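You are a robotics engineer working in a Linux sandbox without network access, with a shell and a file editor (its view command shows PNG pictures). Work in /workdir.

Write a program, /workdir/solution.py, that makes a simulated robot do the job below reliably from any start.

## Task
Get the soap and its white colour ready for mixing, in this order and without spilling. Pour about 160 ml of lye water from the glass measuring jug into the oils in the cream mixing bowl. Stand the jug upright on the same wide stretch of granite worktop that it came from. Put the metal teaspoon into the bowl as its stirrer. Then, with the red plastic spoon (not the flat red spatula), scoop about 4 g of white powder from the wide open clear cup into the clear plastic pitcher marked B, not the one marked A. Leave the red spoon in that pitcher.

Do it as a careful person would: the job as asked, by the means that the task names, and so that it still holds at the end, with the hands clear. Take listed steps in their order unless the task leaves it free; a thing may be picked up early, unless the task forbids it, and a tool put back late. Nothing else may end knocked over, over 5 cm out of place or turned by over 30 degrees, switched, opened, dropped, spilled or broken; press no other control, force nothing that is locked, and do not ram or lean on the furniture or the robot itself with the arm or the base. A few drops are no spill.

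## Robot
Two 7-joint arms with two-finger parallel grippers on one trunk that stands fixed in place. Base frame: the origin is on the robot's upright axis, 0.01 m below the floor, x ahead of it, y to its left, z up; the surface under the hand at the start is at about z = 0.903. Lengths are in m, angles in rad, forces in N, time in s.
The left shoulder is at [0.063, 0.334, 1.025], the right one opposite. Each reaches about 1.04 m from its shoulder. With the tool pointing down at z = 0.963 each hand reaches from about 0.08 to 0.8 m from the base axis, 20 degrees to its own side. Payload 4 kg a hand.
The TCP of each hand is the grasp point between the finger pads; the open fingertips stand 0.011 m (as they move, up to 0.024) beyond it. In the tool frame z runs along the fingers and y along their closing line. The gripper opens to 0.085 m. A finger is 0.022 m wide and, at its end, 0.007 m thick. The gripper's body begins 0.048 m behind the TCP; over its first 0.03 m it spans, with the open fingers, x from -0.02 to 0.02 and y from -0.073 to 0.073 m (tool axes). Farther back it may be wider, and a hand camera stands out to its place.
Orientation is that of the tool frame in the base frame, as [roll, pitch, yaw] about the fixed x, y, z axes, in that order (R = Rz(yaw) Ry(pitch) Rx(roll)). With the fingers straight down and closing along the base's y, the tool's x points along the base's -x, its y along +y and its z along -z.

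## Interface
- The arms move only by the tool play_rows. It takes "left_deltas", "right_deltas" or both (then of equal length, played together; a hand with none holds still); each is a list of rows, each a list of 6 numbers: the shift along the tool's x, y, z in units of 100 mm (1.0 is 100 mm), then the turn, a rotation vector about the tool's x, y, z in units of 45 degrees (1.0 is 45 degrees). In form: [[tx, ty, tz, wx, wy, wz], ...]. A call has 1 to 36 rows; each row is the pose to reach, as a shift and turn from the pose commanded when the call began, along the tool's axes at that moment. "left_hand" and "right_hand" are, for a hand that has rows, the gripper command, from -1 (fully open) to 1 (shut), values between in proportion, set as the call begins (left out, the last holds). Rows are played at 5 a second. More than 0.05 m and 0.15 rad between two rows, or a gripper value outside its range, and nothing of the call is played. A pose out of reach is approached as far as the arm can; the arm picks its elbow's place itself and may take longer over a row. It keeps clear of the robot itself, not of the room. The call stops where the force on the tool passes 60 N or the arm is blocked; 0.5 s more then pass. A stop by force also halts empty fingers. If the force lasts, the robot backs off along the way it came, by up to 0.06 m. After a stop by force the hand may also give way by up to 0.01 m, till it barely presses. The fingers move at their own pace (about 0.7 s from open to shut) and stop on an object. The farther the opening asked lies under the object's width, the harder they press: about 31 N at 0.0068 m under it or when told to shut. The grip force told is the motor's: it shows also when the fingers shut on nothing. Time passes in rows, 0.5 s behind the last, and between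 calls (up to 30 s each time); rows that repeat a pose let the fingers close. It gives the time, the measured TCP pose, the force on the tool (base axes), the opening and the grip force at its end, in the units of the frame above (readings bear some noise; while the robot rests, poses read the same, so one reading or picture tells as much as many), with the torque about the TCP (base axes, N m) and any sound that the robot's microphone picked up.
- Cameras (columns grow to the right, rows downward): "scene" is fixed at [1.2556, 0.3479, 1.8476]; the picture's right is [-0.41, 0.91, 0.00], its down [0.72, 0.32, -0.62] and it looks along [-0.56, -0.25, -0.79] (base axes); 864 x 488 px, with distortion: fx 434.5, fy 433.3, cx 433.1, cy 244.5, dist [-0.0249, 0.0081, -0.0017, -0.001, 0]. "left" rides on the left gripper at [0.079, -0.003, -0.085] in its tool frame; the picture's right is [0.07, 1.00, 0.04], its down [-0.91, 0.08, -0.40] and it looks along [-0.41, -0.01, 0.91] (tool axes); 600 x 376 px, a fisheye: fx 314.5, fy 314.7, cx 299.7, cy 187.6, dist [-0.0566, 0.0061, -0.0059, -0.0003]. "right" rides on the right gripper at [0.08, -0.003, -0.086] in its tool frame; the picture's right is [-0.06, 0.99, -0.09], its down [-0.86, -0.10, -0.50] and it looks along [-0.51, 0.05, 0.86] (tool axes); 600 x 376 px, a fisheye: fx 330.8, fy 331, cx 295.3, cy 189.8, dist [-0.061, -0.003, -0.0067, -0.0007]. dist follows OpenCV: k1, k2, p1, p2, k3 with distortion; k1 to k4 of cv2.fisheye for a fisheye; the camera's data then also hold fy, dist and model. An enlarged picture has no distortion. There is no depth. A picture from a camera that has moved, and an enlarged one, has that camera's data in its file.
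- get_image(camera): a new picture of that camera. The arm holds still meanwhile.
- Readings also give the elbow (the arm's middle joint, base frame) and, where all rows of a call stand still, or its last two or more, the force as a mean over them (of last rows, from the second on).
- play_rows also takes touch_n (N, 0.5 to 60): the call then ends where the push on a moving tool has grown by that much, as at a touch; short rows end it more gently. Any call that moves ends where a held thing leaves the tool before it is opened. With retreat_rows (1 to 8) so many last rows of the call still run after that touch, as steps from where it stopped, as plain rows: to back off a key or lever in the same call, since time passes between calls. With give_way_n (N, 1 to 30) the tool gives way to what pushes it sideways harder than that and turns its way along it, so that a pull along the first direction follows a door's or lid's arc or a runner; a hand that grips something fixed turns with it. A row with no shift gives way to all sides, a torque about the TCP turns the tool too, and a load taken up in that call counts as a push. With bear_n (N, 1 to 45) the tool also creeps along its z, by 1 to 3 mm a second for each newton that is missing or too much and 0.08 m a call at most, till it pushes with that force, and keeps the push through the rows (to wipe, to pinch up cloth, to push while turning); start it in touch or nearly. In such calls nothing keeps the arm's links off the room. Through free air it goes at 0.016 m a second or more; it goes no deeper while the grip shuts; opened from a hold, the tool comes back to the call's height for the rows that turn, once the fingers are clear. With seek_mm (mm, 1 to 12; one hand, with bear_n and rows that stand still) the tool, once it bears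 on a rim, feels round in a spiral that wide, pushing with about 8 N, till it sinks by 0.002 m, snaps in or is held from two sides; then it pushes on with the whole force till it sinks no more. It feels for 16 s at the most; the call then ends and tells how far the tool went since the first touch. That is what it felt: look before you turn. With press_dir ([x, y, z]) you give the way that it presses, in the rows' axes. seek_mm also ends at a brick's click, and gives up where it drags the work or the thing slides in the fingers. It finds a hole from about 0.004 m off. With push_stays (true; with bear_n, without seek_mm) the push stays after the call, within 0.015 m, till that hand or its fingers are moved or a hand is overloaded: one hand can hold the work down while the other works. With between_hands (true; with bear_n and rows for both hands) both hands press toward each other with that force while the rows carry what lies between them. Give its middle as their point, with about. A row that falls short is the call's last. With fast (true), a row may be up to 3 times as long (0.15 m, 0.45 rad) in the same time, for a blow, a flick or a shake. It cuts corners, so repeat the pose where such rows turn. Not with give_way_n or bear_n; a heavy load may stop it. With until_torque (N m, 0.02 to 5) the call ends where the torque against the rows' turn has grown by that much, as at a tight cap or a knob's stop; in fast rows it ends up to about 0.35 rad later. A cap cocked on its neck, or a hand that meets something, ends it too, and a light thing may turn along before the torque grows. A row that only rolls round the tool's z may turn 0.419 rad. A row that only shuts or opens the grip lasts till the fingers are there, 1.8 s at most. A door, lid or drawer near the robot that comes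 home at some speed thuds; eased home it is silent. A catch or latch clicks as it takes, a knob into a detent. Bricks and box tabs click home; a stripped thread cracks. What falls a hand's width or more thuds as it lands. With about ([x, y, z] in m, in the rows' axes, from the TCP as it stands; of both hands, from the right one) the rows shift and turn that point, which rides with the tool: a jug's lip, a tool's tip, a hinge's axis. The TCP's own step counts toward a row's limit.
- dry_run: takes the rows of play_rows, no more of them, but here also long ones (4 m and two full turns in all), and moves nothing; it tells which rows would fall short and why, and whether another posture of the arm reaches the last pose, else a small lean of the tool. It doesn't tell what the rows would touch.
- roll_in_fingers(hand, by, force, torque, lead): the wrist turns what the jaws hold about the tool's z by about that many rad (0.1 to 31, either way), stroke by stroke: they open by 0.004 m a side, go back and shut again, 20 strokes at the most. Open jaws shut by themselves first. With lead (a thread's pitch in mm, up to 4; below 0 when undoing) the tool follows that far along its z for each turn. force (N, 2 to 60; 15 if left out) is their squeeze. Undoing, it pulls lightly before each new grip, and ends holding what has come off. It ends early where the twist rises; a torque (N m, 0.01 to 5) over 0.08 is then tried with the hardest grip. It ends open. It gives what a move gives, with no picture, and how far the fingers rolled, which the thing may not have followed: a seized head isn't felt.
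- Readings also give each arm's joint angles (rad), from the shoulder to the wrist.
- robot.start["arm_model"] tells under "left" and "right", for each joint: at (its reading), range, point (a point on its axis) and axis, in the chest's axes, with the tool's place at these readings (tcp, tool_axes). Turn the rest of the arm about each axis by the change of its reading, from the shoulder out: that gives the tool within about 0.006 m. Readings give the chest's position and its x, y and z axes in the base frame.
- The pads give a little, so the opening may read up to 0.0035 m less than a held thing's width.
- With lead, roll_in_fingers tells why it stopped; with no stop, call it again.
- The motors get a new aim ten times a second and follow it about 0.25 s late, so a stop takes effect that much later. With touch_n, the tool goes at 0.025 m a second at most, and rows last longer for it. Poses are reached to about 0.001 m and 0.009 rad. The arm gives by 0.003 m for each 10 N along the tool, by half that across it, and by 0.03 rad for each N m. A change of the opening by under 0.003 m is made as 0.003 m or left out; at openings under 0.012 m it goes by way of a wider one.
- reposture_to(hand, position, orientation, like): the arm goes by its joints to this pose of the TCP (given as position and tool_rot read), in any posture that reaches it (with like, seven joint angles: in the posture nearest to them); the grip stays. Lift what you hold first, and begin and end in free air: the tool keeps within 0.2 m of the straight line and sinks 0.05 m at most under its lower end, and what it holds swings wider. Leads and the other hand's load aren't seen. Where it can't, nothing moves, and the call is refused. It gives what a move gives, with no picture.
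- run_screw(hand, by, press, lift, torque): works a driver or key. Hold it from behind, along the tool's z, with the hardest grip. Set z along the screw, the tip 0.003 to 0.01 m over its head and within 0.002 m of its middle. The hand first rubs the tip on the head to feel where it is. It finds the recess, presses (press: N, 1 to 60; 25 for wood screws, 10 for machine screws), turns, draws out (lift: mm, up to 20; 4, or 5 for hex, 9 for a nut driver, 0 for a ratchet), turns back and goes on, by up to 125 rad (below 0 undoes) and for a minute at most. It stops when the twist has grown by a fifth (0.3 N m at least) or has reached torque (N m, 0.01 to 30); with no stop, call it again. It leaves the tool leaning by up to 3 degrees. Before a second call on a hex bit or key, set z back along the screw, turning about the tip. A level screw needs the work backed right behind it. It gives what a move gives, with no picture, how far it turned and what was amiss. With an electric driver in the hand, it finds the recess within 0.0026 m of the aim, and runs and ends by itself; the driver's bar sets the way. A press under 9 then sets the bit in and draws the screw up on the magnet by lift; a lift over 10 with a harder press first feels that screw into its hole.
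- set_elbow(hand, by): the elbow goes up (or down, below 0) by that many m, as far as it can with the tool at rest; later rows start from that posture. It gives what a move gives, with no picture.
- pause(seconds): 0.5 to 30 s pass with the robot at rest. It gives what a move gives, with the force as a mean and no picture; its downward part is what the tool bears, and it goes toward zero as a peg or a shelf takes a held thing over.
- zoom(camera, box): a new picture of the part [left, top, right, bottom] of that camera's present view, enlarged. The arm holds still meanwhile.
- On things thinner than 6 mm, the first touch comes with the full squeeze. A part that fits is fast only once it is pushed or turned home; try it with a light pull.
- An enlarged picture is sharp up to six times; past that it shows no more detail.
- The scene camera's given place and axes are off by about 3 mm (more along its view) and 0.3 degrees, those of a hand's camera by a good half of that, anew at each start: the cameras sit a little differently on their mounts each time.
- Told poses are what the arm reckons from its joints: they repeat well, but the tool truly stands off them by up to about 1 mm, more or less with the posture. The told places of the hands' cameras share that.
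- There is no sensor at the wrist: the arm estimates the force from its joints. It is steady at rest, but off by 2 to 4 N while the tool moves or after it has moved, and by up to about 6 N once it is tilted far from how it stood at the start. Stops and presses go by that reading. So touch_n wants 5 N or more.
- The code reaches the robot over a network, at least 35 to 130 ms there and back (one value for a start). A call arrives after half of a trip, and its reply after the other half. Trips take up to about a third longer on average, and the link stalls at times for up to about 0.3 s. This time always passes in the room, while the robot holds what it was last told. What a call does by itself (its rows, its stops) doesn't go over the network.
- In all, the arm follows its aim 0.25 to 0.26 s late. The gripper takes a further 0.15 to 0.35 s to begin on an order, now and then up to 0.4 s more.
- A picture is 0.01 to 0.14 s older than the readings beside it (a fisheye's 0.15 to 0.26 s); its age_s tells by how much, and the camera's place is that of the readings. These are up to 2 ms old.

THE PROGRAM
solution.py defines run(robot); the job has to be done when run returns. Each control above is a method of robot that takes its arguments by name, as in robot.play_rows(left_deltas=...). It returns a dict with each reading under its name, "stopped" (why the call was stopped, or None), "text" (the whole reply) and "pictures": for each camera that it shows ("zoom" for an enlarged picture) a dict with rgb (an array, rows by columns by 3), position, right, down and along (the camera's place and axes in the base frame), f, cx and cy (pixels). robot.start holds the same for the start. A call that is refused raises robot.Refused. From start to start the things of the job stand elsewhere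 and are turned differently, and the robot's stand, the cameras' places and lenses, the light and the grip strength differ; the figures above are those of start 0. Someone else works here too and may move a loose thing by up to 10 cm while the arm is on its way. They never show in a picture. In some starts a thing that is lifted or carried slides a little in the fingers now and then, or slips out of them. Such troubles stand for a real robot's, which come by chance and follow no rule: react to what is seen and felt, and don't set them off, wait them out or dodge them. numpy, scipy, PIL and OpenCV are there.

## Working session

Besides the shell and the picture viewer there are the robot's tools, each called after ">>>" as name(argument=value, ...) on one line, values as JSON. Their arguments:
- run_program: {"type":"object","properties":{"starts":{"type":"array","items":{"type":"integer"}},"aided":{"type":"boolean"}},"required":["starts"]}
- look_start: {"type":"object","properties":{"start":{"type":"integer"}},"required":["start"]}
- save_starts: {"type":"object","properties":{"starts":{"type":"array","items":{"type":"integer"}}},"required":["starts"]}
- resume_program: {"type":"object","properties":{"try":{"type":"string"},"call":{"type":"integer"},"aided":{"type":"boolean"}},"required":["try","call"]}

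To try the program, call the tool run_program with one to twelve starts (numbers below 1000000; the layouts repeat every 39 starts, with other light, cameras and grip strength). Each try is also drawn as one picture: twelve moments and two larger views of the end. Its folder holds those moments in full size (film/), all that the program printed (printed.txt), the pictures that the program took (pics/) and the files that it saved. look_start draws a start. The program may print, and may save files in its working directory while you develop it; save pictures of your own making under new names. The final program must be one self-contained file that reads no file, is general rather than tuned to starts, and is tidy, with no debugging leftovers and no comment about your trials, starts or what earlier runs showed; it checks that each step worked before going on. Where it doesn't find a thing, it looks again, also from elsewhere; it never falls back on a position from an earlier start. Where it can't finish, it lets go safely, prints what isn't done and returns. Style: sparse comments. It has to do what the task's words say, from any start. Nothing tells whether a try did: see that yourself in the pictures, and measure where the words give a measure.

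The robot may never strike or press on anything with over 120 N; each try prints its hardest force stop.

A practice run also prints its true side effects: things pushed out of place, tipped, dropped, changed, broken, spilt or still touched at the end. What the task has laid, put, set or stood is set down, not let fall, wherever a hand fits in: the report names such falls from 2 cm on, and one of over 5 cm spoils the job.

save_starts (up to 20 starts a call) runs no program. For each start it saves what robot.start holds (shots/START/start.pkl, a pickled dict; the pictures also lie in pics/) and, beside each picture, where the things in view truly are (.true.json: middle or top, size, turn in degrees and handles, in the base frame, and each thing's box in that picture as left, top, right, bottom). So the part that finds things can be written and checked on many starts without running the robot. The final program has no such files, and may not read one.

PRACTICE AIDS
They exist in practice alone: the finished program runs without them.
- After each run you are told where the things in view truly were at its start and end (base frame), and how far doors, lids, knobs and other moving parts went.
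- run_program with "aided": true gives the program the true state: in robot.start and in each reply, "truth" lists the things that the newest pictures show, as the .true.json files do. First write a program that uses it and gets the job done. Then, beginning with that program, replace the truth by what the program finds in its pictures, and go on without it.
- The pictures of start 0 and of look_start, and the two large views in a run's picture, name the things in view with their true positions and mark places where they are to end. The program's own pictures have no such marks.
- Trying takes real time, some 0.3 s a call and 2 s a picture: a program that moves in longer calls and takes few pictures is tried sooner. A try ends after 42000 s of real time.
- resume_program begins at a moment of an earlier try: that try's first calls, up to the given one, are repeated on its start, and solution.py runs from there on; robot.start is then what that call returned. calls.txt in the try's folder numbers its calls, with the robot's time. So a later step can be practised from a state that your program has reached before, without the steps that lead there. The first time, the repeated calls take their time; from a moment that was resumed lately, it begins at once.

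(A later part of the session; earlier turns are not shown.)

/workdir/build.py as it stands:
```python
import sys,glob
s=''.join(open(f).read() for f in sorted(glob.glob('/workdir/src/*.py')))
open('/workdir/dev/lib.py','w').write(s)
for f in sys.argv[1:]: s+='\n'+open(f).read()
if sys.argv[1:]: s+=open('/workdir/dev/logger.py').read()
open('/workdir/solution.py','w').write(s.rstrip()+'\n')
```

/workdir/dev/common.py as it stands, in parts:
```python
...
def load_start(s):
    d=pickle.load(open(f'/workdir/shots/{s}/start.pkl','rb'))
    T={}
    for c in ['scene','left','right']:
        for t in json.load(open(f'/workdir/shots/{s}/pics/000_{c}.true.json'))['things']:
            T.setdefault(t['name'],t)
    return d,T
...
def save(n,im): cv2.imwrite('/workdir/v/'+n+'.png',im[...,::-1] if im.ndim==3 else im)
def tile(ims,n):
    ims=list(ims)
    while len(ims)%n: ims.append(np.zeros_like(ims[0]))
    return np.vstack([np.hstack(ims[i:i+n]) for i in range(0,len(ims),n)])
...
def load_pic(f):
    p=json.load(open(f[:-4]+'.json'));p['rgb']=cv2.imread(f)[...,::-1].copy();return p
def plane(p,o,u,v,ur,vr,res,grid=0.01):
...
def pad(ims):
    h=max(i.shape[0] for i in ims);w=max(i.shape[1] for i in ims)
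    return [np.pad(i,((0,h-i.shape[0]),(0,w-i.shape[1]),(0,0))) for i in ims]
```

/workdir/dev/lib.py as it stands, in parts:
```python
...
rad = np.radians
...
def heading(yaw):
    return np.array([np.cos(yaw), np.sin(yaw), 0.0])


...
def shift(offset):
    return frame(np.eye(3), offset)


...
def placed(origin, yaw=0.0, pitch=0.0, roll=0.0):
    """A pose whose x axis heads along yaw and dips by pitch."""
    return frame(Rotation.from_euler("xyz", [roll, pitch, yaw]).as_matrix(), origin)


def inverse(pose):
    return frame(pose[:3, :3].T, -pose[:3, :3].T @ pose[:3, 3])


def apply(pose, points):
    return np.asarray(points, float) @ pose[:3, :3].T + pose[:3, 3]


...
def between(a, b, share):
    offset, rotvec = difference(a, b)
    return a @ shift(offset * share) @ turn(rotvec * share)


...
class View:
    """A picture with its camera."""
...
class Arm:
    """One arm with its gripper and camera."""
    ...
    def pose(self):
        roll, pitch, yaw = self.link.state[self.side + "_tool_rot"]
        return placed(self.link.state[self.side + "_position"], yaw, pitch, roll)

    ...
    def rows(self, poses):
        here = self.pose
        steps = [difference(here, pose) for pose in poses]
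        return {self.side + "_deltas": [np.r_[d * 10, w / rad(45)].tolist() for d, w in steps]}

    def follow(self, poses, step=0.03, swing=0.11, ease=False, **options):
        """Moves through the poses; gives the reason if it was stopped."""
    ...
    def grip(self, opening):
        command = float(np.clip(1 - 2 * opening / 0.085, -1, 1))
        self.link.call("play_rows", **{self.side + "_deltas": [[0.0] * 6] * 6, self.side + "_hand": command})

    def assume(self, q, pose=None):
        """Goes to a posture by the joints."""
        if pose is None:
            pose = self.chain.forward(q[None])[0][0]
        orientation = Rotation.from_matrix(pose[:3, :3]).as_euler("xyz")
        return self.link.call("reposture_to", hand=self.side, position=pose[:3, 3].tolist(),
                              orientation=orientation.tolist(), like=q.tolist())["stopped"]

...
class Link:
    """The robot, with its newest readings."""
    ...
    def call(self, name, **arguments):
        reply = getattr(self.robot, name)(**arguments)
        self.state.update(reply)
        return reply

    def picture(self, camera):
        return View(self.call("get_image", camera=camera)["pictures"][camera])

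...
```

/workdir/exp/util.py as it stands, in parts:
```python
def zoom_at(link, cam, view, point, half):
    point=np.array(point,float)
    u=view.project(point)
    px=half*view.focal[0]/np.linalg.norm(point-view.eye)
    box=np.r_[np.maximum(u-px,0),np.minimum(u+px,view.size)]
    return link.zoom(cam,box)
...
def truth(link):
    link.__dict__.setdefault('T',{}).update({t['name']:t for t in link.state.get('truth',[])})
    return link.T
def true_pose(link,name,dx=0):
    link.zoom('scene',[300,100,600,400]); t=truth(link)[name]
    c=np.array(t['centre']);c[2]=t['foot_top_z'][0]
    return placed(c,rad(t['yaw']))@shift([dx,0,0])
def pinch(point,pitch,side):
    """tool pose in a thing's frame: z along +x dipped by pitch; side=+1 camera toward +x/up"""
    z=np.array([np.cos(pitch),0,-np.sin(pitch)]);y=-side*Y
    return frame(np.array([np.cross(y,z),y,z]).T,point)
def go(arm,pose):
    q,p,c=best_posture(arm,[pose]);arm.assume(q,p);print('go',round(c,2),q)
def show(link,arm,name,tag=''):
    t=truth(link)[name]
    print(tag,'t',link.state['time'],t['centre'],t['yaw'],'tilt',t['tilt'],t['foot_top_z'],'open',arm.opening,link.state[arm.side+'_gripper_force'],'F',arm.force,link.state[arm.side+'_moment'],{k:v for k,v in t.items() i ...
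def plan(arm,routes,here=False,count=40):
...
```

View /workdir/v/a.png

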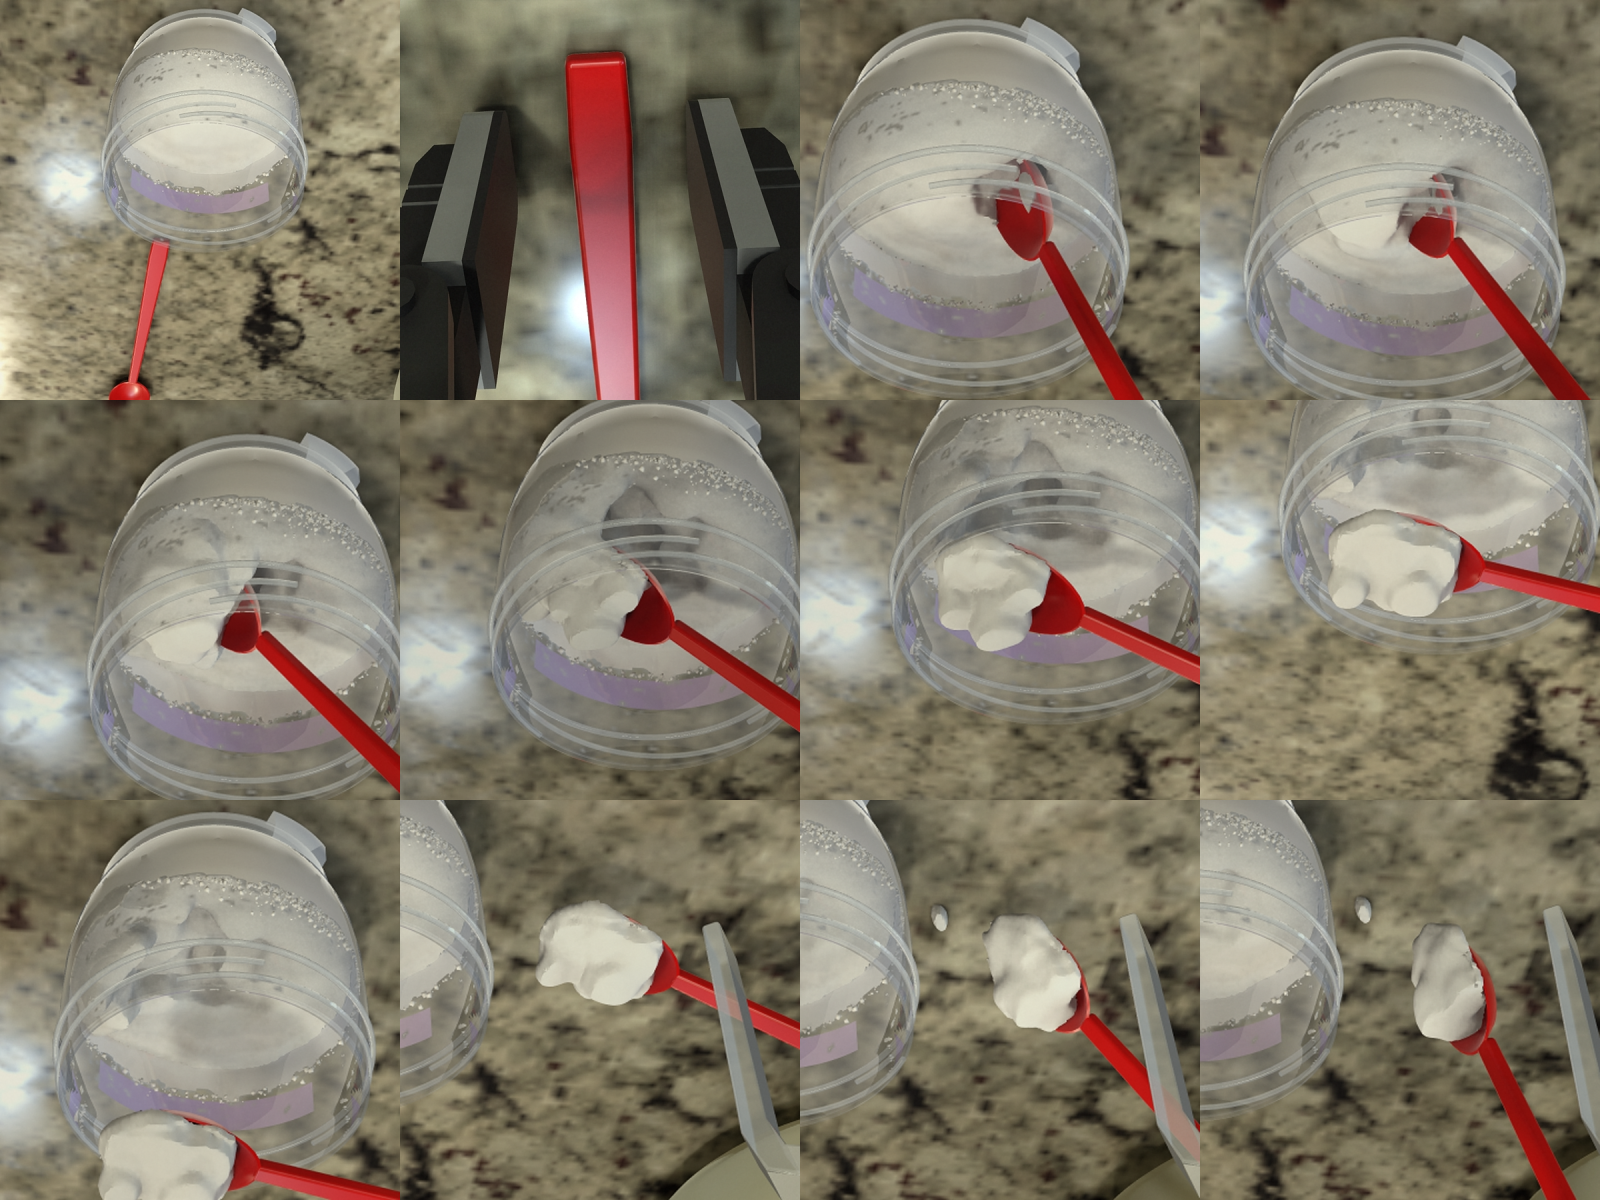

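```bash
cd /workdir && python3 -c "
import sys;sys.path.insert(0,'dev')
from common import *
for s in (26,33,12,32,9):
    d,T=load_start(s);print(s,{k:v for k,v in T['plastic pitcher'].items() if k!='box'},[(k,T[k]['centre']) for k in T if 'gran' in k], list(T))
d,T=load_start(26)
z=T['plastic pitcher']['foot_top_z'][0]
im=plane(d['pictures']['scene'],[0,0,z+0.019],np.array([0,-1,0]),np.array([1,0,0]),(-0.95,0.5),(0.1,1.0),0.001,grid=0.05)
save('a',im)
"
```

```text
26 {'name': 'plastic pitcher', 'centre': [0.513, 0.214, 0.955], 'size': [0.177, 0.119, 0.137], 'yaw': -73.0, 'tilt': 0, 'foot_top_z': [0.887, 1.024], 'handles': [[0.488, 0.295, 0.979]]} [] ['glass measuring jug', 'mixing bowl', 'teaspoon', 'plastic spoon', 'clear powder cup', 'plastic pitcher', 'tub lid', 'shea butter tub', 'blue mica pouch']
33 {'name': 'plastic pitcher', 'centre': [0.53, 0.274, 0.96], 'size': [0.177, 0.118, 0.136], 'yaw': 162.0, 'tilt': 0, 'foot_top_z': [0.892, 1.028], 'handles': [[0.61, 0.247, 0.984]]} [] ['glass measuring jug', 'mixing bowl', 'teaspoon', 'plastic spoon', 'clear powder cup', 'plastic pitcher']
12 {'name': 'plastic pitcher', 'centre': [0.6, 0.22, 0.951], 'size': [0.178, 0.12, 0.138], 'yaw': 73.0, 'tilt': 0, 'foot_top_z': [0.882, 1.02], 'handles': [[0.575, 0.139, 0.976]]} [] ['glass measuring jug', 'mixing bowl', 'teaspoon', 'plastic spoon', 'clear powder cup', 'plastic pitcher', 'washing-up liquid pump']
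32 {'name': 'plastic pitcher', 'centre': [0.59, 0.26, 0.951], 'size': [0.178, 0.119, 0.137], 'yaw': 113.0, 'tilt': 0, 'foot_top_z': [0.883, 1.02], 'handles': [[0.624, 0.182, 0.976]]} [] ['glass measuring jug', 'mixing bowl', 'teaspoon', 'plastic spoon', 'clear powder cup', 'plastic pitcher']
9 {'name': 'plastic pitcher', 'centre': [0.6, 0.26, 0.965], 'size': [0.178, 0.12, 0.138], 'yaw': -166.0, 'tilt': 0, 'foot_top_z': [0.896, 1.034], 'handles': [[0.682, 0.28, 0.989]]} [] ['glass measuring jug', 'mixing bowl', 'teaspoon', 'plastic spoon', 'clear powder cup', 'plastic pitcher']
```

View /workdir/v/a.png

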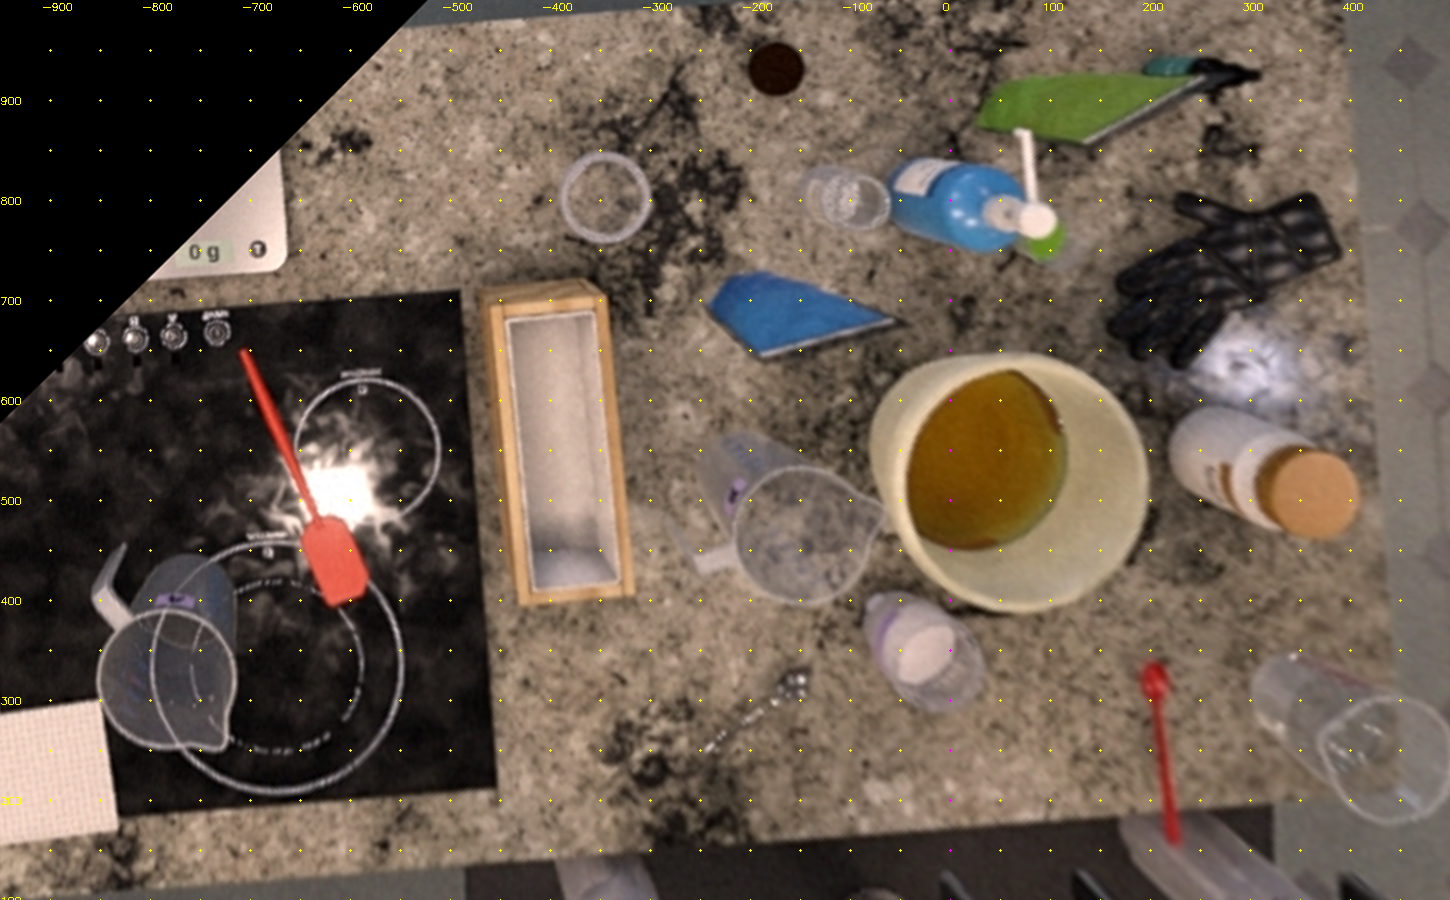

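```bash
cd /workdir && cat > exp/e7.py <<'EOF'
LIMIT=1500
def run(robot):
    link=Link(robot);L,R=Arm(link,'left'),Arm(link,'right');T=truth(link)
    N='plastic spoon'
    sc=View(robot.start['pictures']['scene'])
    C=true_pose(link,'clear powder cup');c=C[:3,3];P=true_pose(link,'plastic pitcher',0.0115)
    S=true_pose(link,N);S[2,3]=c[2]
    gp=pinch([-0.098,0,0.108],rad(45),1)
    K=placed([0.84,0.755,c[2]+0.0195],rad(5));H=placed([0.33,0.27,c[2]+0.001],rad(-90))
    go(L,P@gp@shift(-0.08*Z));L.grip(0.045);L.follow([P@gp],step=0.015);L.grip(0)
    def carry(a,b): L.follow([shift(0.14*Z)@a@gp,shift(0.14*Z)@b@gp,shift(0.02*Z)@b@gp],step=0.03,ease=True);L.follow([b@gp],step=0.006)
    def weigh():
        L.grip(0.045);link.call('pause',seconds=1);zoom_at(link,'scene',sc,[0.76,0.75,c[2]+0.02],0.05);L.grip(0);show(link,L,'plastic pitcher','weigh')
    carry(P,K);weigh();carry(K,P)
    tip=np.array([0.0965,0,0.01]);p=P[:3,3]
    g=pinch([-0.078,0,0.0255],rad(90),-1)
    def at(o,yaw,x,z,pitch,roll=0): return placed(o+x*heading(yaw)+z*Z,yaw,rad(pitch),rad(roll))@shift(-tip)@g
    IN=[(-0.012,0.11,65),(-0.010,0.045,68)];DIG=[(-0.004,0.014,68),(0.012,0.012,58),(0.025,0.018,48)];OUT=[(0.028,0.04,35),(0.028,0.062,25),(0.028,0.1,20),(0.028,0.18,20)]
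    go(R,S@g@shift(-0.08*Z));R.grip(0.03);R.follow([S@g],step=0.012,ease=True);R.grip(0)
    R.follow([S@g@shift(-0.2*Z)],ease=True);show(link,R,N,'up')
    yaws=rad(np.arange(0,360,15))
    DUMP=[(0.02,0.17,30),(0.01,0.12,65),(0,0.09,80),(0,0.09,90),(0,0.09,100),(0,0.1,110)]
    k,q=plan(R,[[at(c,y,-0.012,0.15,65)]+[at(c,y,*w) for w in IN+DIG+OUT]+[at(p,y,*w) for w in DUMP] for y in yaws]);y=yaws[k];print('yaw',np.degrees(y))
    R.assume(q,at(c,y,-0.012,0.15,65))
    def snap(tag,half=0.04):
        b=apply(R.pose@inverse(g),[0.076,0,0.01]);zoom_at(link,'scene',sc,b,half)
        try: zoom_at(link,'left',link.picture('left'),b,half)
        except Exception as e: print(e)
        show(link,R,N,tag)
        print('   inhand',apply(g@inverse(R.pose),truth(link)[N]['centre']))
    R.follow([at(c,y,*w) for w in IN],step=0.015)
    R.follow([at(c,y,*w) for w in DIG+OUT],step=0.008,swing=0.04);snap('out')
    for w in DUMP:
        R.follow([at(p,y,*w)],step=0.015,swing=0.06,ease=True);snap(str(w))
    a=R.pose
    for amp,d in ((0.02,Z),(0.02,heading(y)),(0.05,Z)):
        link.call('play_rows',**R.rows([shift(-amp*d)@a,a,shift(-amp*d)@a,a,shift(-amp*d)@a,a]),fast=True);snap('shake')
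    R.follow([at(p,y,0,0.1,90),at(p,y,0,0.2,80),at(c,y,0,0.2,65)])
    carry(P,K);weigh();link.picture('left')
    print('ok')
EOF
python3 build.py exp/util.py exp/e7.py
```

```text
(no output)
```

>>> run_program(starts=[26], aided=true)

```text
start 26: the program ran to its end; ended at 47 s after 21 calls; force stops 0; side effects: pitcher is still touched; picture: runs/016_start26/film.png
truly, at the start (base frame, m): glass measuring jug middle [0.287, -0.375, 0.939], turned 73.0 degrees; mixing bowl middle [0.553, -0.001, 0.947], turned -176.0 degrees; teaspoon middle [0.282, 0.191, 0.894], turned -49.0 degrees; plastic spoon middle [0.237, -0.218, 0.889], turned 8.0 degrees; clear powder cup middle [0.364, 0.047, 0.925], turned 16.0 degrees; plastic pitcher middle [0.513, 0.214, 0.955], turned -73.0 degrees; tub lid middle [0.54, -0.271, 0.993], turned -122.0 degrees; shea butter tub middle [0.54, -0.271, 0.942], turned -122.0 degrees; blue mica pouch middle [0.7, 0.2, 0.987], turned -75.0 degrees
truly, at the end (base frame, m): glass measuring jug middle [0.287, -0.375, 0.939], turned 73.0 degrees; mixing bowl middle [0.553, -0.001, 0.947], turned -176.0 degrees; teaspoon middle [0.282, 0.191, 0.894], turned -49.0 degrees; plastic spoon middle [0.238, -0.217, 0.889], turned 4.0 degrees; clear powder cup middle [0.364, 0.047, 0.925], turned 16.0 degrees; plastic pitcher middle [0.518, 0.203, 0.958], turned -73.0 degrees; wooden soap mould middle [0.574, 0.404, 0.931], turned -175.0 degrees; blue mica pouch middle [0.7, 0.2, 0.987], turned -75.0 degrees; clear cup lid middle [0.8, 0.344, 0.893], turned 144.0 degrees; silicone spatula middle [0.524, 0.654, 0.897], turned -156.0 degrees; menthol jar middle [0.802, 0.121, 0.928], turned -162.0 degrees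; shea butter tub middle [0.54, -0.271, 0.942], turned -122.0 degrees; tub lid middle [0.54, -0.271, 0.993], turned -122.0 degrees; washing-up liquid bottle middle [0.799, 0.022, 0.956], turned 95.0 degrees; washing-up liquid pump middle [0.81, 0.023, 1.055], slid to -0.0 (shut 0.0, open 0.013)
truly, parts that move: washing-up liquid pump slides from 0 (shut) to 13 (open) mm: -0 at the start, -0 to -0 on the way, -0 at the end; kitchen scale tare button slides from 0 (shut) to 2 (open) mm: -0 at the start, -0 to -0 on the way, -0 at the end; hob power key slides from 0 (shut) to 1 (open) mm: -0 at the start, -0 to -0 on the way, -0 at the end; front right zone key slides from 0 (shut) to 1 (open) mm: -0 at the start, -0 to -0 on the way, -0 at the end; back right zone key slides from 0 (shut) to 1 (open) mm: -0 at the start, -0 to -0 on the way, -0 at the end; front left zone key slides from 0 (shut) to 1 (open) mm: -0 at the start, -0 to -0 on the way, -0 at the end; back left zone key slides from 0 (shut) to 1 (open) mm: -0 at the start, -0 to -0 on the way, -0 at the end; hob minus key slides from 0 (shut) to 1 (open) mm: -0 at the start, -0 to -0 on the way, -0 at the end
real 62 s | Refused: it found no way there; nothing moved
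```

```bash
cd /workdir && cut -c1-220 runs/016_start26/out.txt; cat > dev/pics.py <<'EOF'
import sys;sys.path.insert(0,'/workdir/dev')
from common import *
run=glob.glob(f'/workdir/runs/{sys.argv[1]}*')[0];a,b=map(int,sys.argv[2].split(':'));cols=int(sys.argv[3]);w=int(sys.argv[4]);pat=sys.argv[5] if len(sys.argv)>5 else ''
fs=[f for f in sorted(glob.glob(run+'/pics/*.png')) if a<=int(os.path.basename(f).split('_')[0])<=b and pat in f]
ims=[]
for f in fs:
    im=load_pic(f)['rgb'];s=w/max(im.shape[:2]);im=cv2.resize(im,None,fx=s,fy=s,interpolation=cv2.INTER_AREA)
    cv2.putText(im,os.path.basename(f)[:-4],(3,14),0,0.45,(255,255,0),1);ims.append(im)
save('a',tile(pad(ims),cols));print(len(fs))
EOF
python3 dev/pics.py 016 4:100 3 500
```

```text
go 0.36 [-0.5844  0.3407  0.0045  1.7309 -0.7575  1.4097  2.124 ]
   [stopped] 8 play_rows stopped in row 29 (left hand): the arm was blocked; the commanded pose is now the measured one
weigh t 26.6 [0.842, 0.757, 0.973] 6.0 tilt 0 [0.904, 1.041] open 0.0177 74.7 F [-0.1  0.6  0.1] [-0.03, 0.02, -0.05] 
go 0.26 [ 0.813  -0.366   0.0191  2.3134  0.0073  1.1942  2.4834]
   [stopped] 20 play_rows stopped in row 3 (right hand): the held thing left the tool; the commanded pose is now the measured one
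up t 47.1 [0.238, -0.217, 0.889] 4.0 tilt 2 [0.881, 0.897] open 0.0 60.2 F [ 0.2  0.2 -0.6] [-0.11, -0.21, -0.12] 
plan 7 0.0 -100.38 [ 1.1594  0.8559 -0.0072  0.6141 -2.1208 -2.4186  1.2019] [ 1.4633  1.1183 -0.1185 -0.1313 -2.1502 -2.4079  1.3293]
yaw 105.00000000000001
   [refused] 20 reposture_to it found no way there; nothing moved
Traceback (most recent call last):
  File "solution.py", line 535, in run
    try: _run(_R)
         ~~~~^^^^
  File "solution.py", line 486, in run
    R.assume(q,at(c,y,-0.012,0.15,65))
    ~~~~~~~~^^^^^^^^^^^^^^^^^^^^^^^^^^
  File "solution.py", line 286, in assume
    return self.link.call("reposture_to", hand=self.side, position=pose[:3, 3].tolist(),
           ~~~~~~~~~~~~~~^^^^^^^^^^^^^^^^^^^^^^^^^^^^^^^^^^^^^^^^^^^^^^^^^^^^^^^^^^^^^^^
  File "solution.py", line 392, in call
    reply = getattr(self.robot, name)(**arguments)
  File "solution.py", line 519, in f
    rep = getattr(self._r, name)(**kw)
Refused: it found no way there; nothing moved
1
```

View /workdir/v/a.png

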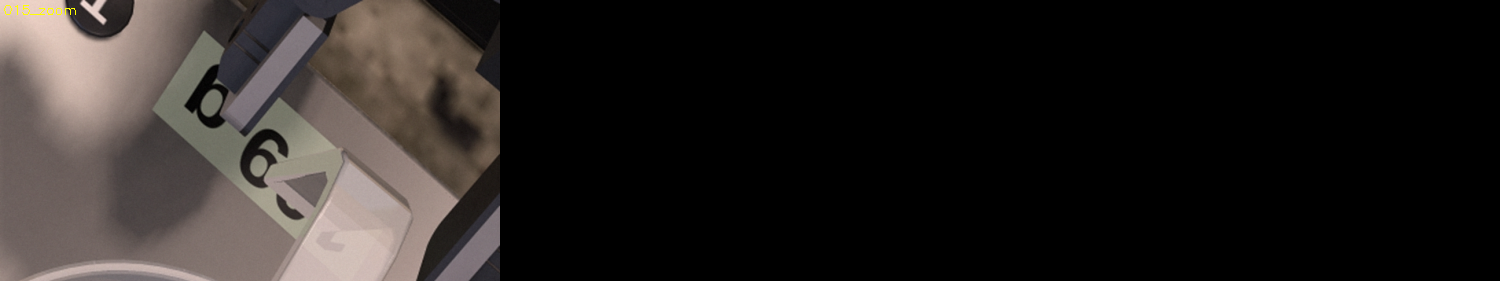

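```bash
cd /workdir && cat > exp/e7.py <<'EOF'
LIMIT=1500
def run(robot):
    link=Link(robot);L,R=Arm(link,'left'),Arm(link,'right');T=truth(link)
    N='plastic spoon'
    sc=View(robot.start['pictures']['scene'])
    C=true_pose(link,'clear powder cup');c=C[:3,3];P=true_pose(link,'plastic pitcher',0.0115)
    S=true_pose(link,N);S[2,3]=c[2]
    gp=pinch([-0.098,0,0.108],rad(35),1)
    K=placed([0.85,0.755,c[2]+0.0195],rad(35))
    def take(S,x,p):
        g=pinch([x-0.024*np.cos(rad(p))+0.011*np.sin(rad(p))*(p<85),0,0.033],rad(p),-1)
        go(R,shift(0.08*Z)@S@g);R.grip(0.03);R.follow([S@g],step=0.015,ease=True)
        R.follow([shift(-0.012*Z)@S@g],step=0.001,touch_n=5);print('touch',R.pose[2,3]-c[2],R.force)
        a=R.pose;R.follow([shift(0.0012*Z)@a]);print(R.pose[2,3]-c[2],R.force);R.grip(0);print('shut',R.pose[2,3]-c[2],R.force,R.opening)
        g=inverse(S)@R.pose;R.follow([shift(0.1*Z)@R.pose],ease=True);show(link,R,N,'up');return g
    g=take(S,-0.0,90)
    S=placed([0.31,-0.16,c[2]],rad(100));R.follow([shift(0.1*Z)@S@g,shift(0.002*Z)@S@g],ease=True);R.grip(0.03);R.follow([shift(0.1*Z)@S@g])
    S=true_pose(link,N);S[2,3]=c[2]
    g=take(S,-0.078,55);R.follow([shift(0.15*Z)@R.pose])
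    go(L,P@gp@shift(-0.08*Z));L.grip(0.045)
    def carry(a,b):
        L.follow([a@gp],step=0.015);L.grip(0)
        L.follow([shift(0.14*Z)@a@gp,shift(0.15*Z)@between(a@gp,b@gp,0.5),shift(0.1*Z)@b@gp,shift(0.02*Z)@b@gp],step=0.03,ease=True);L.follow([b@gp],step=0.006)
        L.grip(0.045);L.follow([b@gp@shift(-0.08*Z)])
    def weigh():
        P=true_pose(link,'plastic pitcher',0.0115)
        carry(P,K);zoom_at(link,'scene',sc,[0.76,0.75,c[2]+0.02],0.05);carry(K,P)
    weigh()
    tip=np.array([0.0965,0,0.01]);p=P[:3,3]
    def at(o,yaw,x,z,pitch,roll=0): return placed(o+x*heading(yaw)+z*Z,yaw,rad(pitch),rad(roll))@shift(-tip)@g
    IN=[(-0.012,0.11,65),(-0.010,0.045,68)];DIG=[(-0.004,0.014,68),(0.012,0.012,58),(0.025,0.018,48)];OUT=[(0.028,0.04,35),(0.028,0.062,25),(0.028,0.1,20),(0.028,0.18,20)]
    yaws=rad(np.arange(0,360,15))
    DUMP=[(0.02,0.17,30),(0.01,0.12,65),(0,0.09,80),(0,0.09,90),(0,0.09,100),(0,0.1,110)]
    k,q=plan(R,[[at(c,y,-0.012,0.15,65)]+[at(c,y,*w) for w in IN+DIG+OUT]+[at(p,y,*w) for w in DUMP] for y in yaws]);y=yaws[k];print('yaw',np.degrees(y))
    R.assume(q,at(c,y,-0.012,0.15,65))
    lv=link.picture('left')
    def snap(tag,half=0.04):
        b=apply(R.pose@inverse(g),[0.076,0,0.01]);zoom_at(link,'scene',sc,b,half)
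        try: zoom_at(link,'left',lv,b,half)
        except Exception as e: print(e)
        show(link,R,N,tag)
        print('   inhand',apply(g@inverse(R.pose),truth(link)[N]['centre']))
    R.follow([at(c,y,*w) for w in IN],step=0.015)
    R.follow([at(c,y,*w) for w in DIG+OUT],step=0.008,swing=0.04);snap('out');link.picture('right')
    for w in DUMP:
        R.follow([at(p,y,*w)],step=0.015,swing=0.06,ease=True);snap(str(w))
    a=R.pose
    for amp,d in ((0.02,Z),(0.02,heading(y)),(0.05,Z)):
        link.call('play_rows',**R.rows([shift(-amp*d)@a,a,shift(-amp*d)@a,a,shift(-amp*d)@a,a]),fast=True);snap('shake')
    R.follow([at(p,y,0,0.1,90),at(p,y,0,0.2,80),at(c,y,0,0.2,65)])
    weigh();link.picture('left')
    print('ok')
EOF
python3 build.py exp/util.py exp/e7.py
```

```text
(no output)
```

>>> run_program(starts=[26], aided=true)

```text
start 26: the program ran to its end; ended at 61 s after 29 calls; force stops 1, the hardest at 67 N; side effects: none; picture: runs/017_start26/film.png
truly, at the start (base frame, m): glass measuring jug middle [0.287, -0.375, 0.939], turned 73.0 degrees; mixing bowl middle [0.553, -0.001, 0.947], turned -176.0 degrees; teaspoon middle [0.282, 0.191, 0.894], turned -49.0 degrees; plastic spoon middle [0.237, -0.218, 0.889], turned 8.0 degrees; clear powder cup middle [0.364, 0.047, 0.925], turned 16.0 degrees; plastic pitcher middle [0.513, 0.214, 0.955], turned -73.0 degrees; tub lid middle [0.54, -0.271, 0.993], turned -122.0 degrees; shea butter tub middle [0.54, -0.271, 0.942], turned -122.0 degrees; blue mica pouch middle [0.7, 0.2, 0.987], turned -75.0 degrees
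truly, at the end (base frame, m): glass measuring jug middle [0.288, -0.378, 0.939], turned 75.0 degrees; mixing bowl middle [0.553, -0.001, 0.947], turned -176.0 degrees; teaspoon middle [0.282, 0.191, 0.894], turned -49.0 degrees; plastic spoon middle [0.31, -0.16, 0.89], turned 100.0 degrees; clear powder cup middle [0.364, 0.047, 0.925], turned 16.0 degrees; plastic pitcher middle [0.513, 0.214, 0.955], turned -73.0 degrees; silicone spatula middle [0.524, 0.654, 0.897], turned -156.0 degrees; wooden soap mould middle [0.574, 0.404, 0.931], turned -175.0 degrees; plastic pitcher middle [0.403, 0.771, 0.96], turned -141.0 degrees; tub lid middle [0.54, -0.271, 0.993], turned -122.0 degrees; hob power key middle [0.665, 0.735, 0.892], slid to -0.0 (shut 0.0, open 0.001); front right zone key middle [0.662, 0.778, 0.892], slid to -0.0 (shut 0.0, open 0.001); kitchen scale tare button middle [0.751, 0.692, 0.905], slid to -0.0 (shut 0.0, open 0.002); shea butter tub middle [0.54, -0.271, 0.942], turned -122.0 degrees; back right zone key middle [0.659, 0.817, 0.892], slid to -0.0 (shut 0.0, open 0.001); front left zone key middle [0.656, 0.856, 0.892], slid to -0.0 (shut 0.0, open 0.001)
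truly, parts that move: hob power key slides from 0 (shut) to 1 (open) mm: -0 at the start, -0 to -0 on the way, -0 at the end; front right zone key slides from 0 (shut) to 1 (open) mm: -0 at the start, -0 to -0 on the way, -0 at the end; kitchen scale tare button slides from 0 (shut) to 2 (open) mm: -0 at the start, -0 to -0 on the way, -0 at the end; back right zone key slides from 0 (shut) to 1 (open) mm: -0 at the start, -0 to -0 on the way, -0 at the end; front left zone key slides from 0 (shut) to 1 (open) mm: -0 at the start, -0 to -0 on the way, -0 at the end
real 97 s | Refused: row 1 steps farther than a row can; nothing moved
```

```bash
cd /workdir && cut -c1-220 runs/017_start26/out.txt; tail -12 runs/017_start26/calls.txt | cut -c1-200
```

```text
go 0.22 [ 0.5769 -0.1854  0.016   2.1781  0.0032  1.149   2.7188]
   [stopped] 7 play_rows stopped in row 13 (right hand): the force on the tool changed by as much as was asked; the commanded pose now lies on the row's line, as far along as 
touch 0.0232 [-0.1  0.8  0.2]
0.02429999999999999 [-0.3  0.3 -0.9]
shut 0.02429999999999999 [-0.2  0.3 -0.9] 0.008
up t 16.8 [0.236, -0.219, 0.99] 8.0 tilt 2 [0.982, 0.998] open 0.008 74.8 F [ 0.   0.7 -0.1] [-0.01, -0.02, -0.06] 
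go 1.09 [-0.2793  0.1331  0.0084  2.0789  2.5754 -1.2821  2.2967]
   [stopped] 17 play_rows stopped in row 9 (right hand): the force on the tool passed its limit at 67 N (the readings are from after the stop); the commanded pose is now the me
   [stopped] 18 play_rows stopped in row 3 (right hand): the force on the tool changed by as much as was asked; the commanded pose now lies on the row's line, as far along as t
touch 0.06340000000000001 [-0.4  0.6  1.8]
0.06530000000000002 [-0.2  1.   3. ]
shut 0.06509999999999994 [-0.3  1.   3. ] 0.0
up t 45.6 [0.31, -0.16, 0.89] 100.0 tilt 2 [0.883, 0.897] open 0.0 59.6 F [-0.4  0.  -0.5] [0.02, -0.34, -0.06] 
go 0.37 [-0.682   0.4379  0.0041  1.7718 -0.8666  1.4789  2.3002]
   [refused] 28 play_rows row 1 steps farther than a row can; nothing moved
Traceback (most recent call last):
  File "solution.py", line 547, in run
    try: _run(_R)
         ~~~~^^^^
  File "solution.py", line 490, in run
    weigh()
    ~~~~~^^
  File "solution.py", line 489, in weigh
    carry(P,K);zoom_at(link,'scene',sc,[0.76,0.75,c[2]+0.02],0.05);carry(K,P)
    ~~~~~^^^^^
  File "solution.py", line 485, in carry
    L.follow([shift(0.14*Z)@a@gp,shift(0.15*Z)@between(a@gp,b@gp,0.5),shift(0.1*Z)@b@gp,shift(0.02*Z)@b@gp],step=0.03,ease=True);L.follow([b@gp],step=0.006)
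    ~~~~~~~~^^^^^^^^^^^^^^^^^^^^^^^^^^^^^^^^^^^^^^^^^^^^^^^^^^^^^^^^^^^^^^^^^^^^^^^^^^^^^^^^^^^^^^^^^^^^^^^^^^^^^^^^^^^^^^^^^^^^
  File "solution.py", line 272, in follow
    stopped = self.link.call("play_rows", **self.rows([path[i] for i in part]), **options)["stopped"]
              ~~~~~~~~~~~~~~^^^^^^^^^^^^^^^^^^^^^^^^^^^^^^^^^^^^^^^^^^^^^^^^^^^^^^^^^^^^^^
  File "solution.py", line 392, in call
    reply = getattr(self.robot, name)(**arguments)
  File "solution.py", line 531, in f
    rep = getattr(self._r, name)(**kw)
Refused: row 1 steps farther than a row can; nothing moved
17 39.6 s play_rows
18 40.8 s play_rows
19 41.5 s play_rows
20 43.7 s play_rows
21 45.6 s play_rows
22 47.2 s play_rows
23 51.1 s reposture_to
24 53.5 s play_rows
25 53.5 s zoom
26 57.7 s play_rows
27 60.1 s play_rows
28 61.0 s play_rows
```

View /workdir/runs/017_start26/film.png

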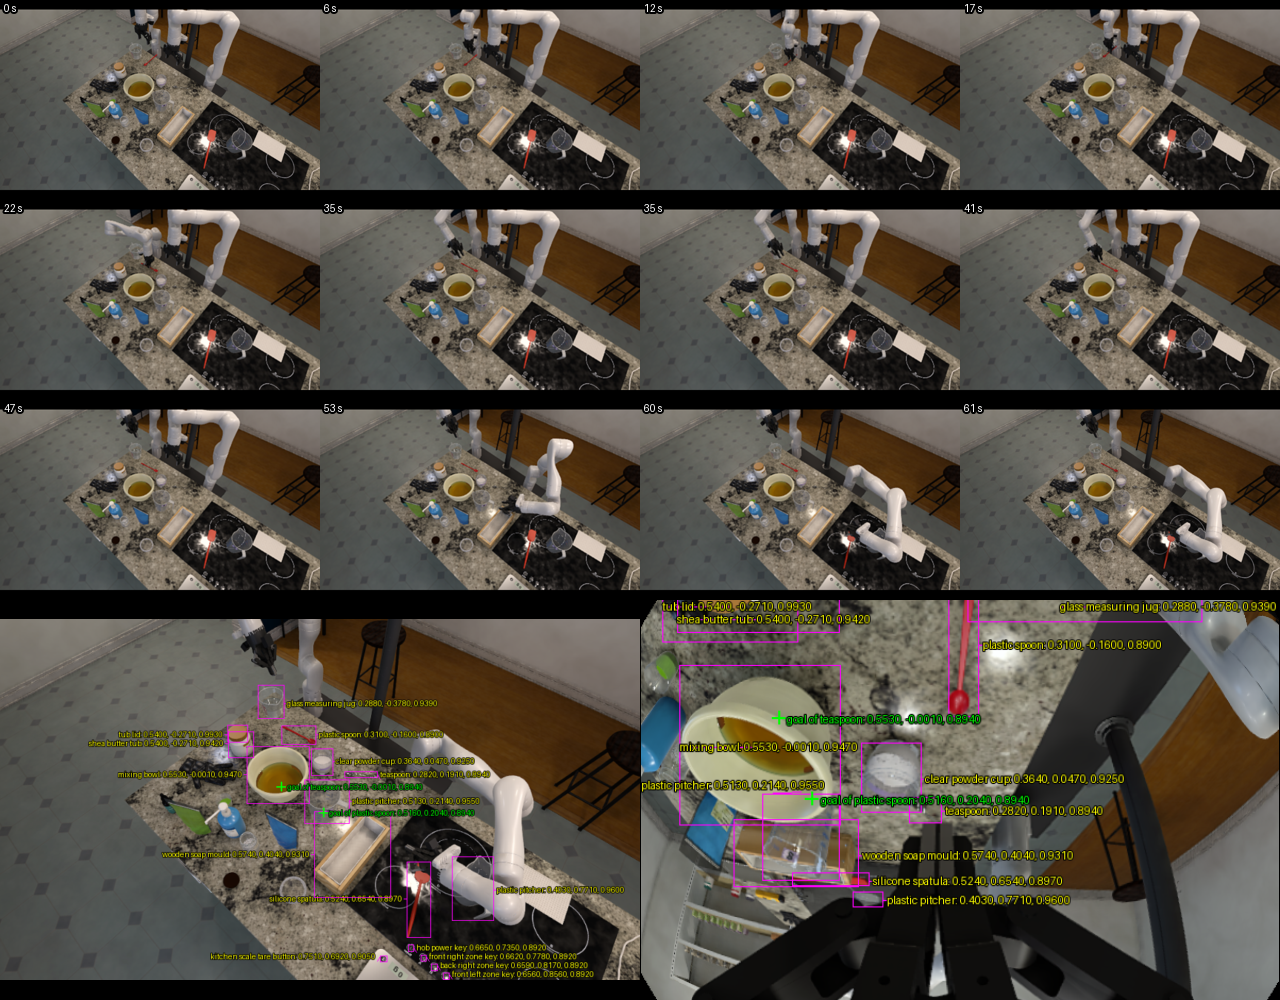

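```bash
cd /workdir && python3 - <<'EOF'
s=open('exp/util.py').read()
s=s.replace("for t in link.state.get('truth',[])})","for t in link.state.get('truth',[]) if not (t['name']=='plastic pitcher' and t['centre'][1]>0.55 and t['centre'][0]<0.7)})")
open('exp/util.py','w').write(s)
s=open('exp/e7.py').read()
s=s.replace("rad(p),-1)","rad(p),-1 if p>85 else 1)").replace("placed([0.31,-0.16,c[2]],rad(100))","placed([0.29,-0.13,c[2]],rad(140))")
open('exp/e7.py','w').write(s)
EOF
python3 build.py exp/util.py exp/e7.py
```

```text
(no output)
```

>>> run_program(starts=[26], aided=true)

```text
start 26: the program ran to its end; ended at 154 s after 88 calls; force stops 0; side effects: none; picture: runs/018_start26/film.png
truly, at the start (base frame, m): glass measuring jug middle [0.287, -0.375, 0.939], turned 73.0 degrees; mixing bowl middle [0.553, -0.001, 0.947], turned -176.0 degrees; teaspoon middle [0.282, 0.191, 0.894], turned -49.0 degrees; plastic spoon middle [0.237, -0.218, 0.889], turned 8.0 degrees; clear powder cup middle [0.364, 0.047, 0.925], turned 16.0 degrees; plastic pitcher middle [0.513, 0.214, 0.955], turned -73.0 degrees; tub lid middle [0.54, -0.271, 0.993], turned -122.0 degrees; shea butter tub middle [0.54, -0.271, 0.942], turned -122.0 degrees; blue mica pouch middle [0.7, 0.2, 0.987], turned -75.0 degrees
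truly, at the end (base frame, m): glass measuring jug middle [0.286, -0.376, 0.939], turned 74.0 degrees; mixing bowl middle [0.553, -0.001, 0.947], turned -176.0 degrees; granite worktop top [0.587, -0.028, 0.887], turned -176.0 degrees; teaspoon middle [0.282, 0.191, 0.894], turned -49.0 degrees; plastic spoon middle [0.284, -0.149, 0.89], turned 120.0 degrees; clear powder cup middle [0.364, 0.047, 0.925], turned 16.0 degrees; plastic pitcher middle [0.513, 0.221, 0.955], turned -71.0 degrees; wooden soap mould middle [0.574, 0.404, 0.931], turned -175.0 degrees; blue mica pouch middle [0.7, 0.2, 0.987], turned -75.0 degrees; silicone spatula middle [0.524, 0.654, 0.897], turned -156.0 degrees; clear cup lid middle [0.8, 0.344, 0.893], turned 144.0 degrees; washing-up liquid pump middle [0.81, 0.023, 1.055], slid to -0.0 (shut 0.0, open 0.013); menthol jar middle [0.802, 0.121, 0.928], turned -162.0 degrees; plastic pitcher middle [0.403, 0.771, 0.96], turned -141.0 degrees; washing-up liquid bottle middle [0.799, 0.022, 0.956], turned 95.0 degrees
truly, parts that move: hob power key slides from 0 (shut) to 1 (open) mm: -0 at the start, -0 to -0 on the way, -0 at the end; washing-up liquid pump slides from 0 (shut) to 13 (open) mm: -0 at the start, -0 to -0 on the way, -0 at the end; kitchen scale tare button slides from 0 (shut) to 2 (open) mm: -0 at the start, -0 to -0 on the way, -0 at the end; front right zone key slides from 0 (shut) to 1 (open) mm: -0 at the start, -0 to -0 on the way, -0 at the end; back right zone key slides from 0 (shut) to 1 (open) mm: -0 at the start, -0 to -0 on the way, -0 at the end; front left zone key slides from 0 (shut) to 1 (open) mm: -0 at the start, -0 to -0 on the way, -0 at the end; back left zone key slides from 0 (shut) to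 1 (open) mm: -0 at the start, -0 to -0 on the way, -0 at the end; hob minus key slides from 0 (shut) to 1 (open) mm: -0 at the start, -0 to -0 on the way, -0 at the end
real 186 s | ok
```

```bash
cd /workdir && cut -c1-180 runs/018_start26/out.txt | head -20; python3 dev/pics.py 018 20:48 4 400
```

```text
go 0.22 [ 0.5769 -0.1854  0.016   2.1781  0.0032  1.149   2.7188]
   [stopped] 7 play_rows stopped in row 13 (right hand): the force on the tool changed by as much as was asked; the commanded pose now lies on the row's line, as far along as 
touch 0.0232 [-0.1  0.8  0.2]
0.02429999999999999 [-0.3  0.3 -0.9]
shut 0.02429999999999999 [-0.2  0.3 -0.9] 0.008
up t 16.8 [0.235, -0.219, 0.99] 8.0 tilt 2 [0.982, 0.997] open 0.008 74.8 F [0.  0.7 0. ] [-0.02, -0.01, -0.06] 
go 0.81 [-0.1228  0.2378  0.0071  1.9431 -0.4833  1.3867  2.4189]
   [stopped] 18 play_rows stopped in row 5 (right hand): the force on the tool changed by as much as was asked; the commanded pose now lies on the row's line, as far along as t
touch 0.02969999999999995 [0.3 3.1 0.1]
0.031000000000000028 [ 0.2  2.6 -0.9]
shut 0.03200000000000003 [-1.3 -0.3  0.3] 0.0
up t 44.7 [0.284, -0.149, 0.89] 120.0 tilt 2 [0.883, 0.897] open 0.0 56.7 F [-0.1  0.3 -0.3] [-0.15, -0.07, -0.2] 
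go 0.37 [-0.682   0.4379  0.0041  1.7718 -0.8666  1.4789  2.3002]
plan 11 0.0 -100.35 [1.0616 0.3543 0.0007 1.0298 0.5008 1.6079 1.8803] [ 1.849   1.2207  1.5946  0.8991 -0.103   1.2618  1.9175]
yaw 165.0
out t 96.1 [0.284, -0.149, 0.89] 120.0 tilt 2 [0.883, 0.897] open 0.0 56.4 F [ 0.1 -0.3  0.1] [-0.03, 0.05, -0.1] 
   inhand [ 0.1485  0.2111 -0.1264]
(0.02, 0.17, 30) t 97.2 [0.284, -0.149, 0.89] 120.0 tilt 2 [0.883, 0.897] open 0.0 56.8 F [-0.3  0.2  0.3] [-0.11, -0.12, 0.06] 
   inhand [ 0.1487  0.2163 -0.125 ]
(0.01, 0.12, 65) t 99.1 [0.284, -0.149, 0.89] 120.0 tilt 2 [0.883, 0.897] open 0.0 56.5 F [ 0.1  0.9 -0.4] [-0.11, -0.17, -0.19] 
2
```

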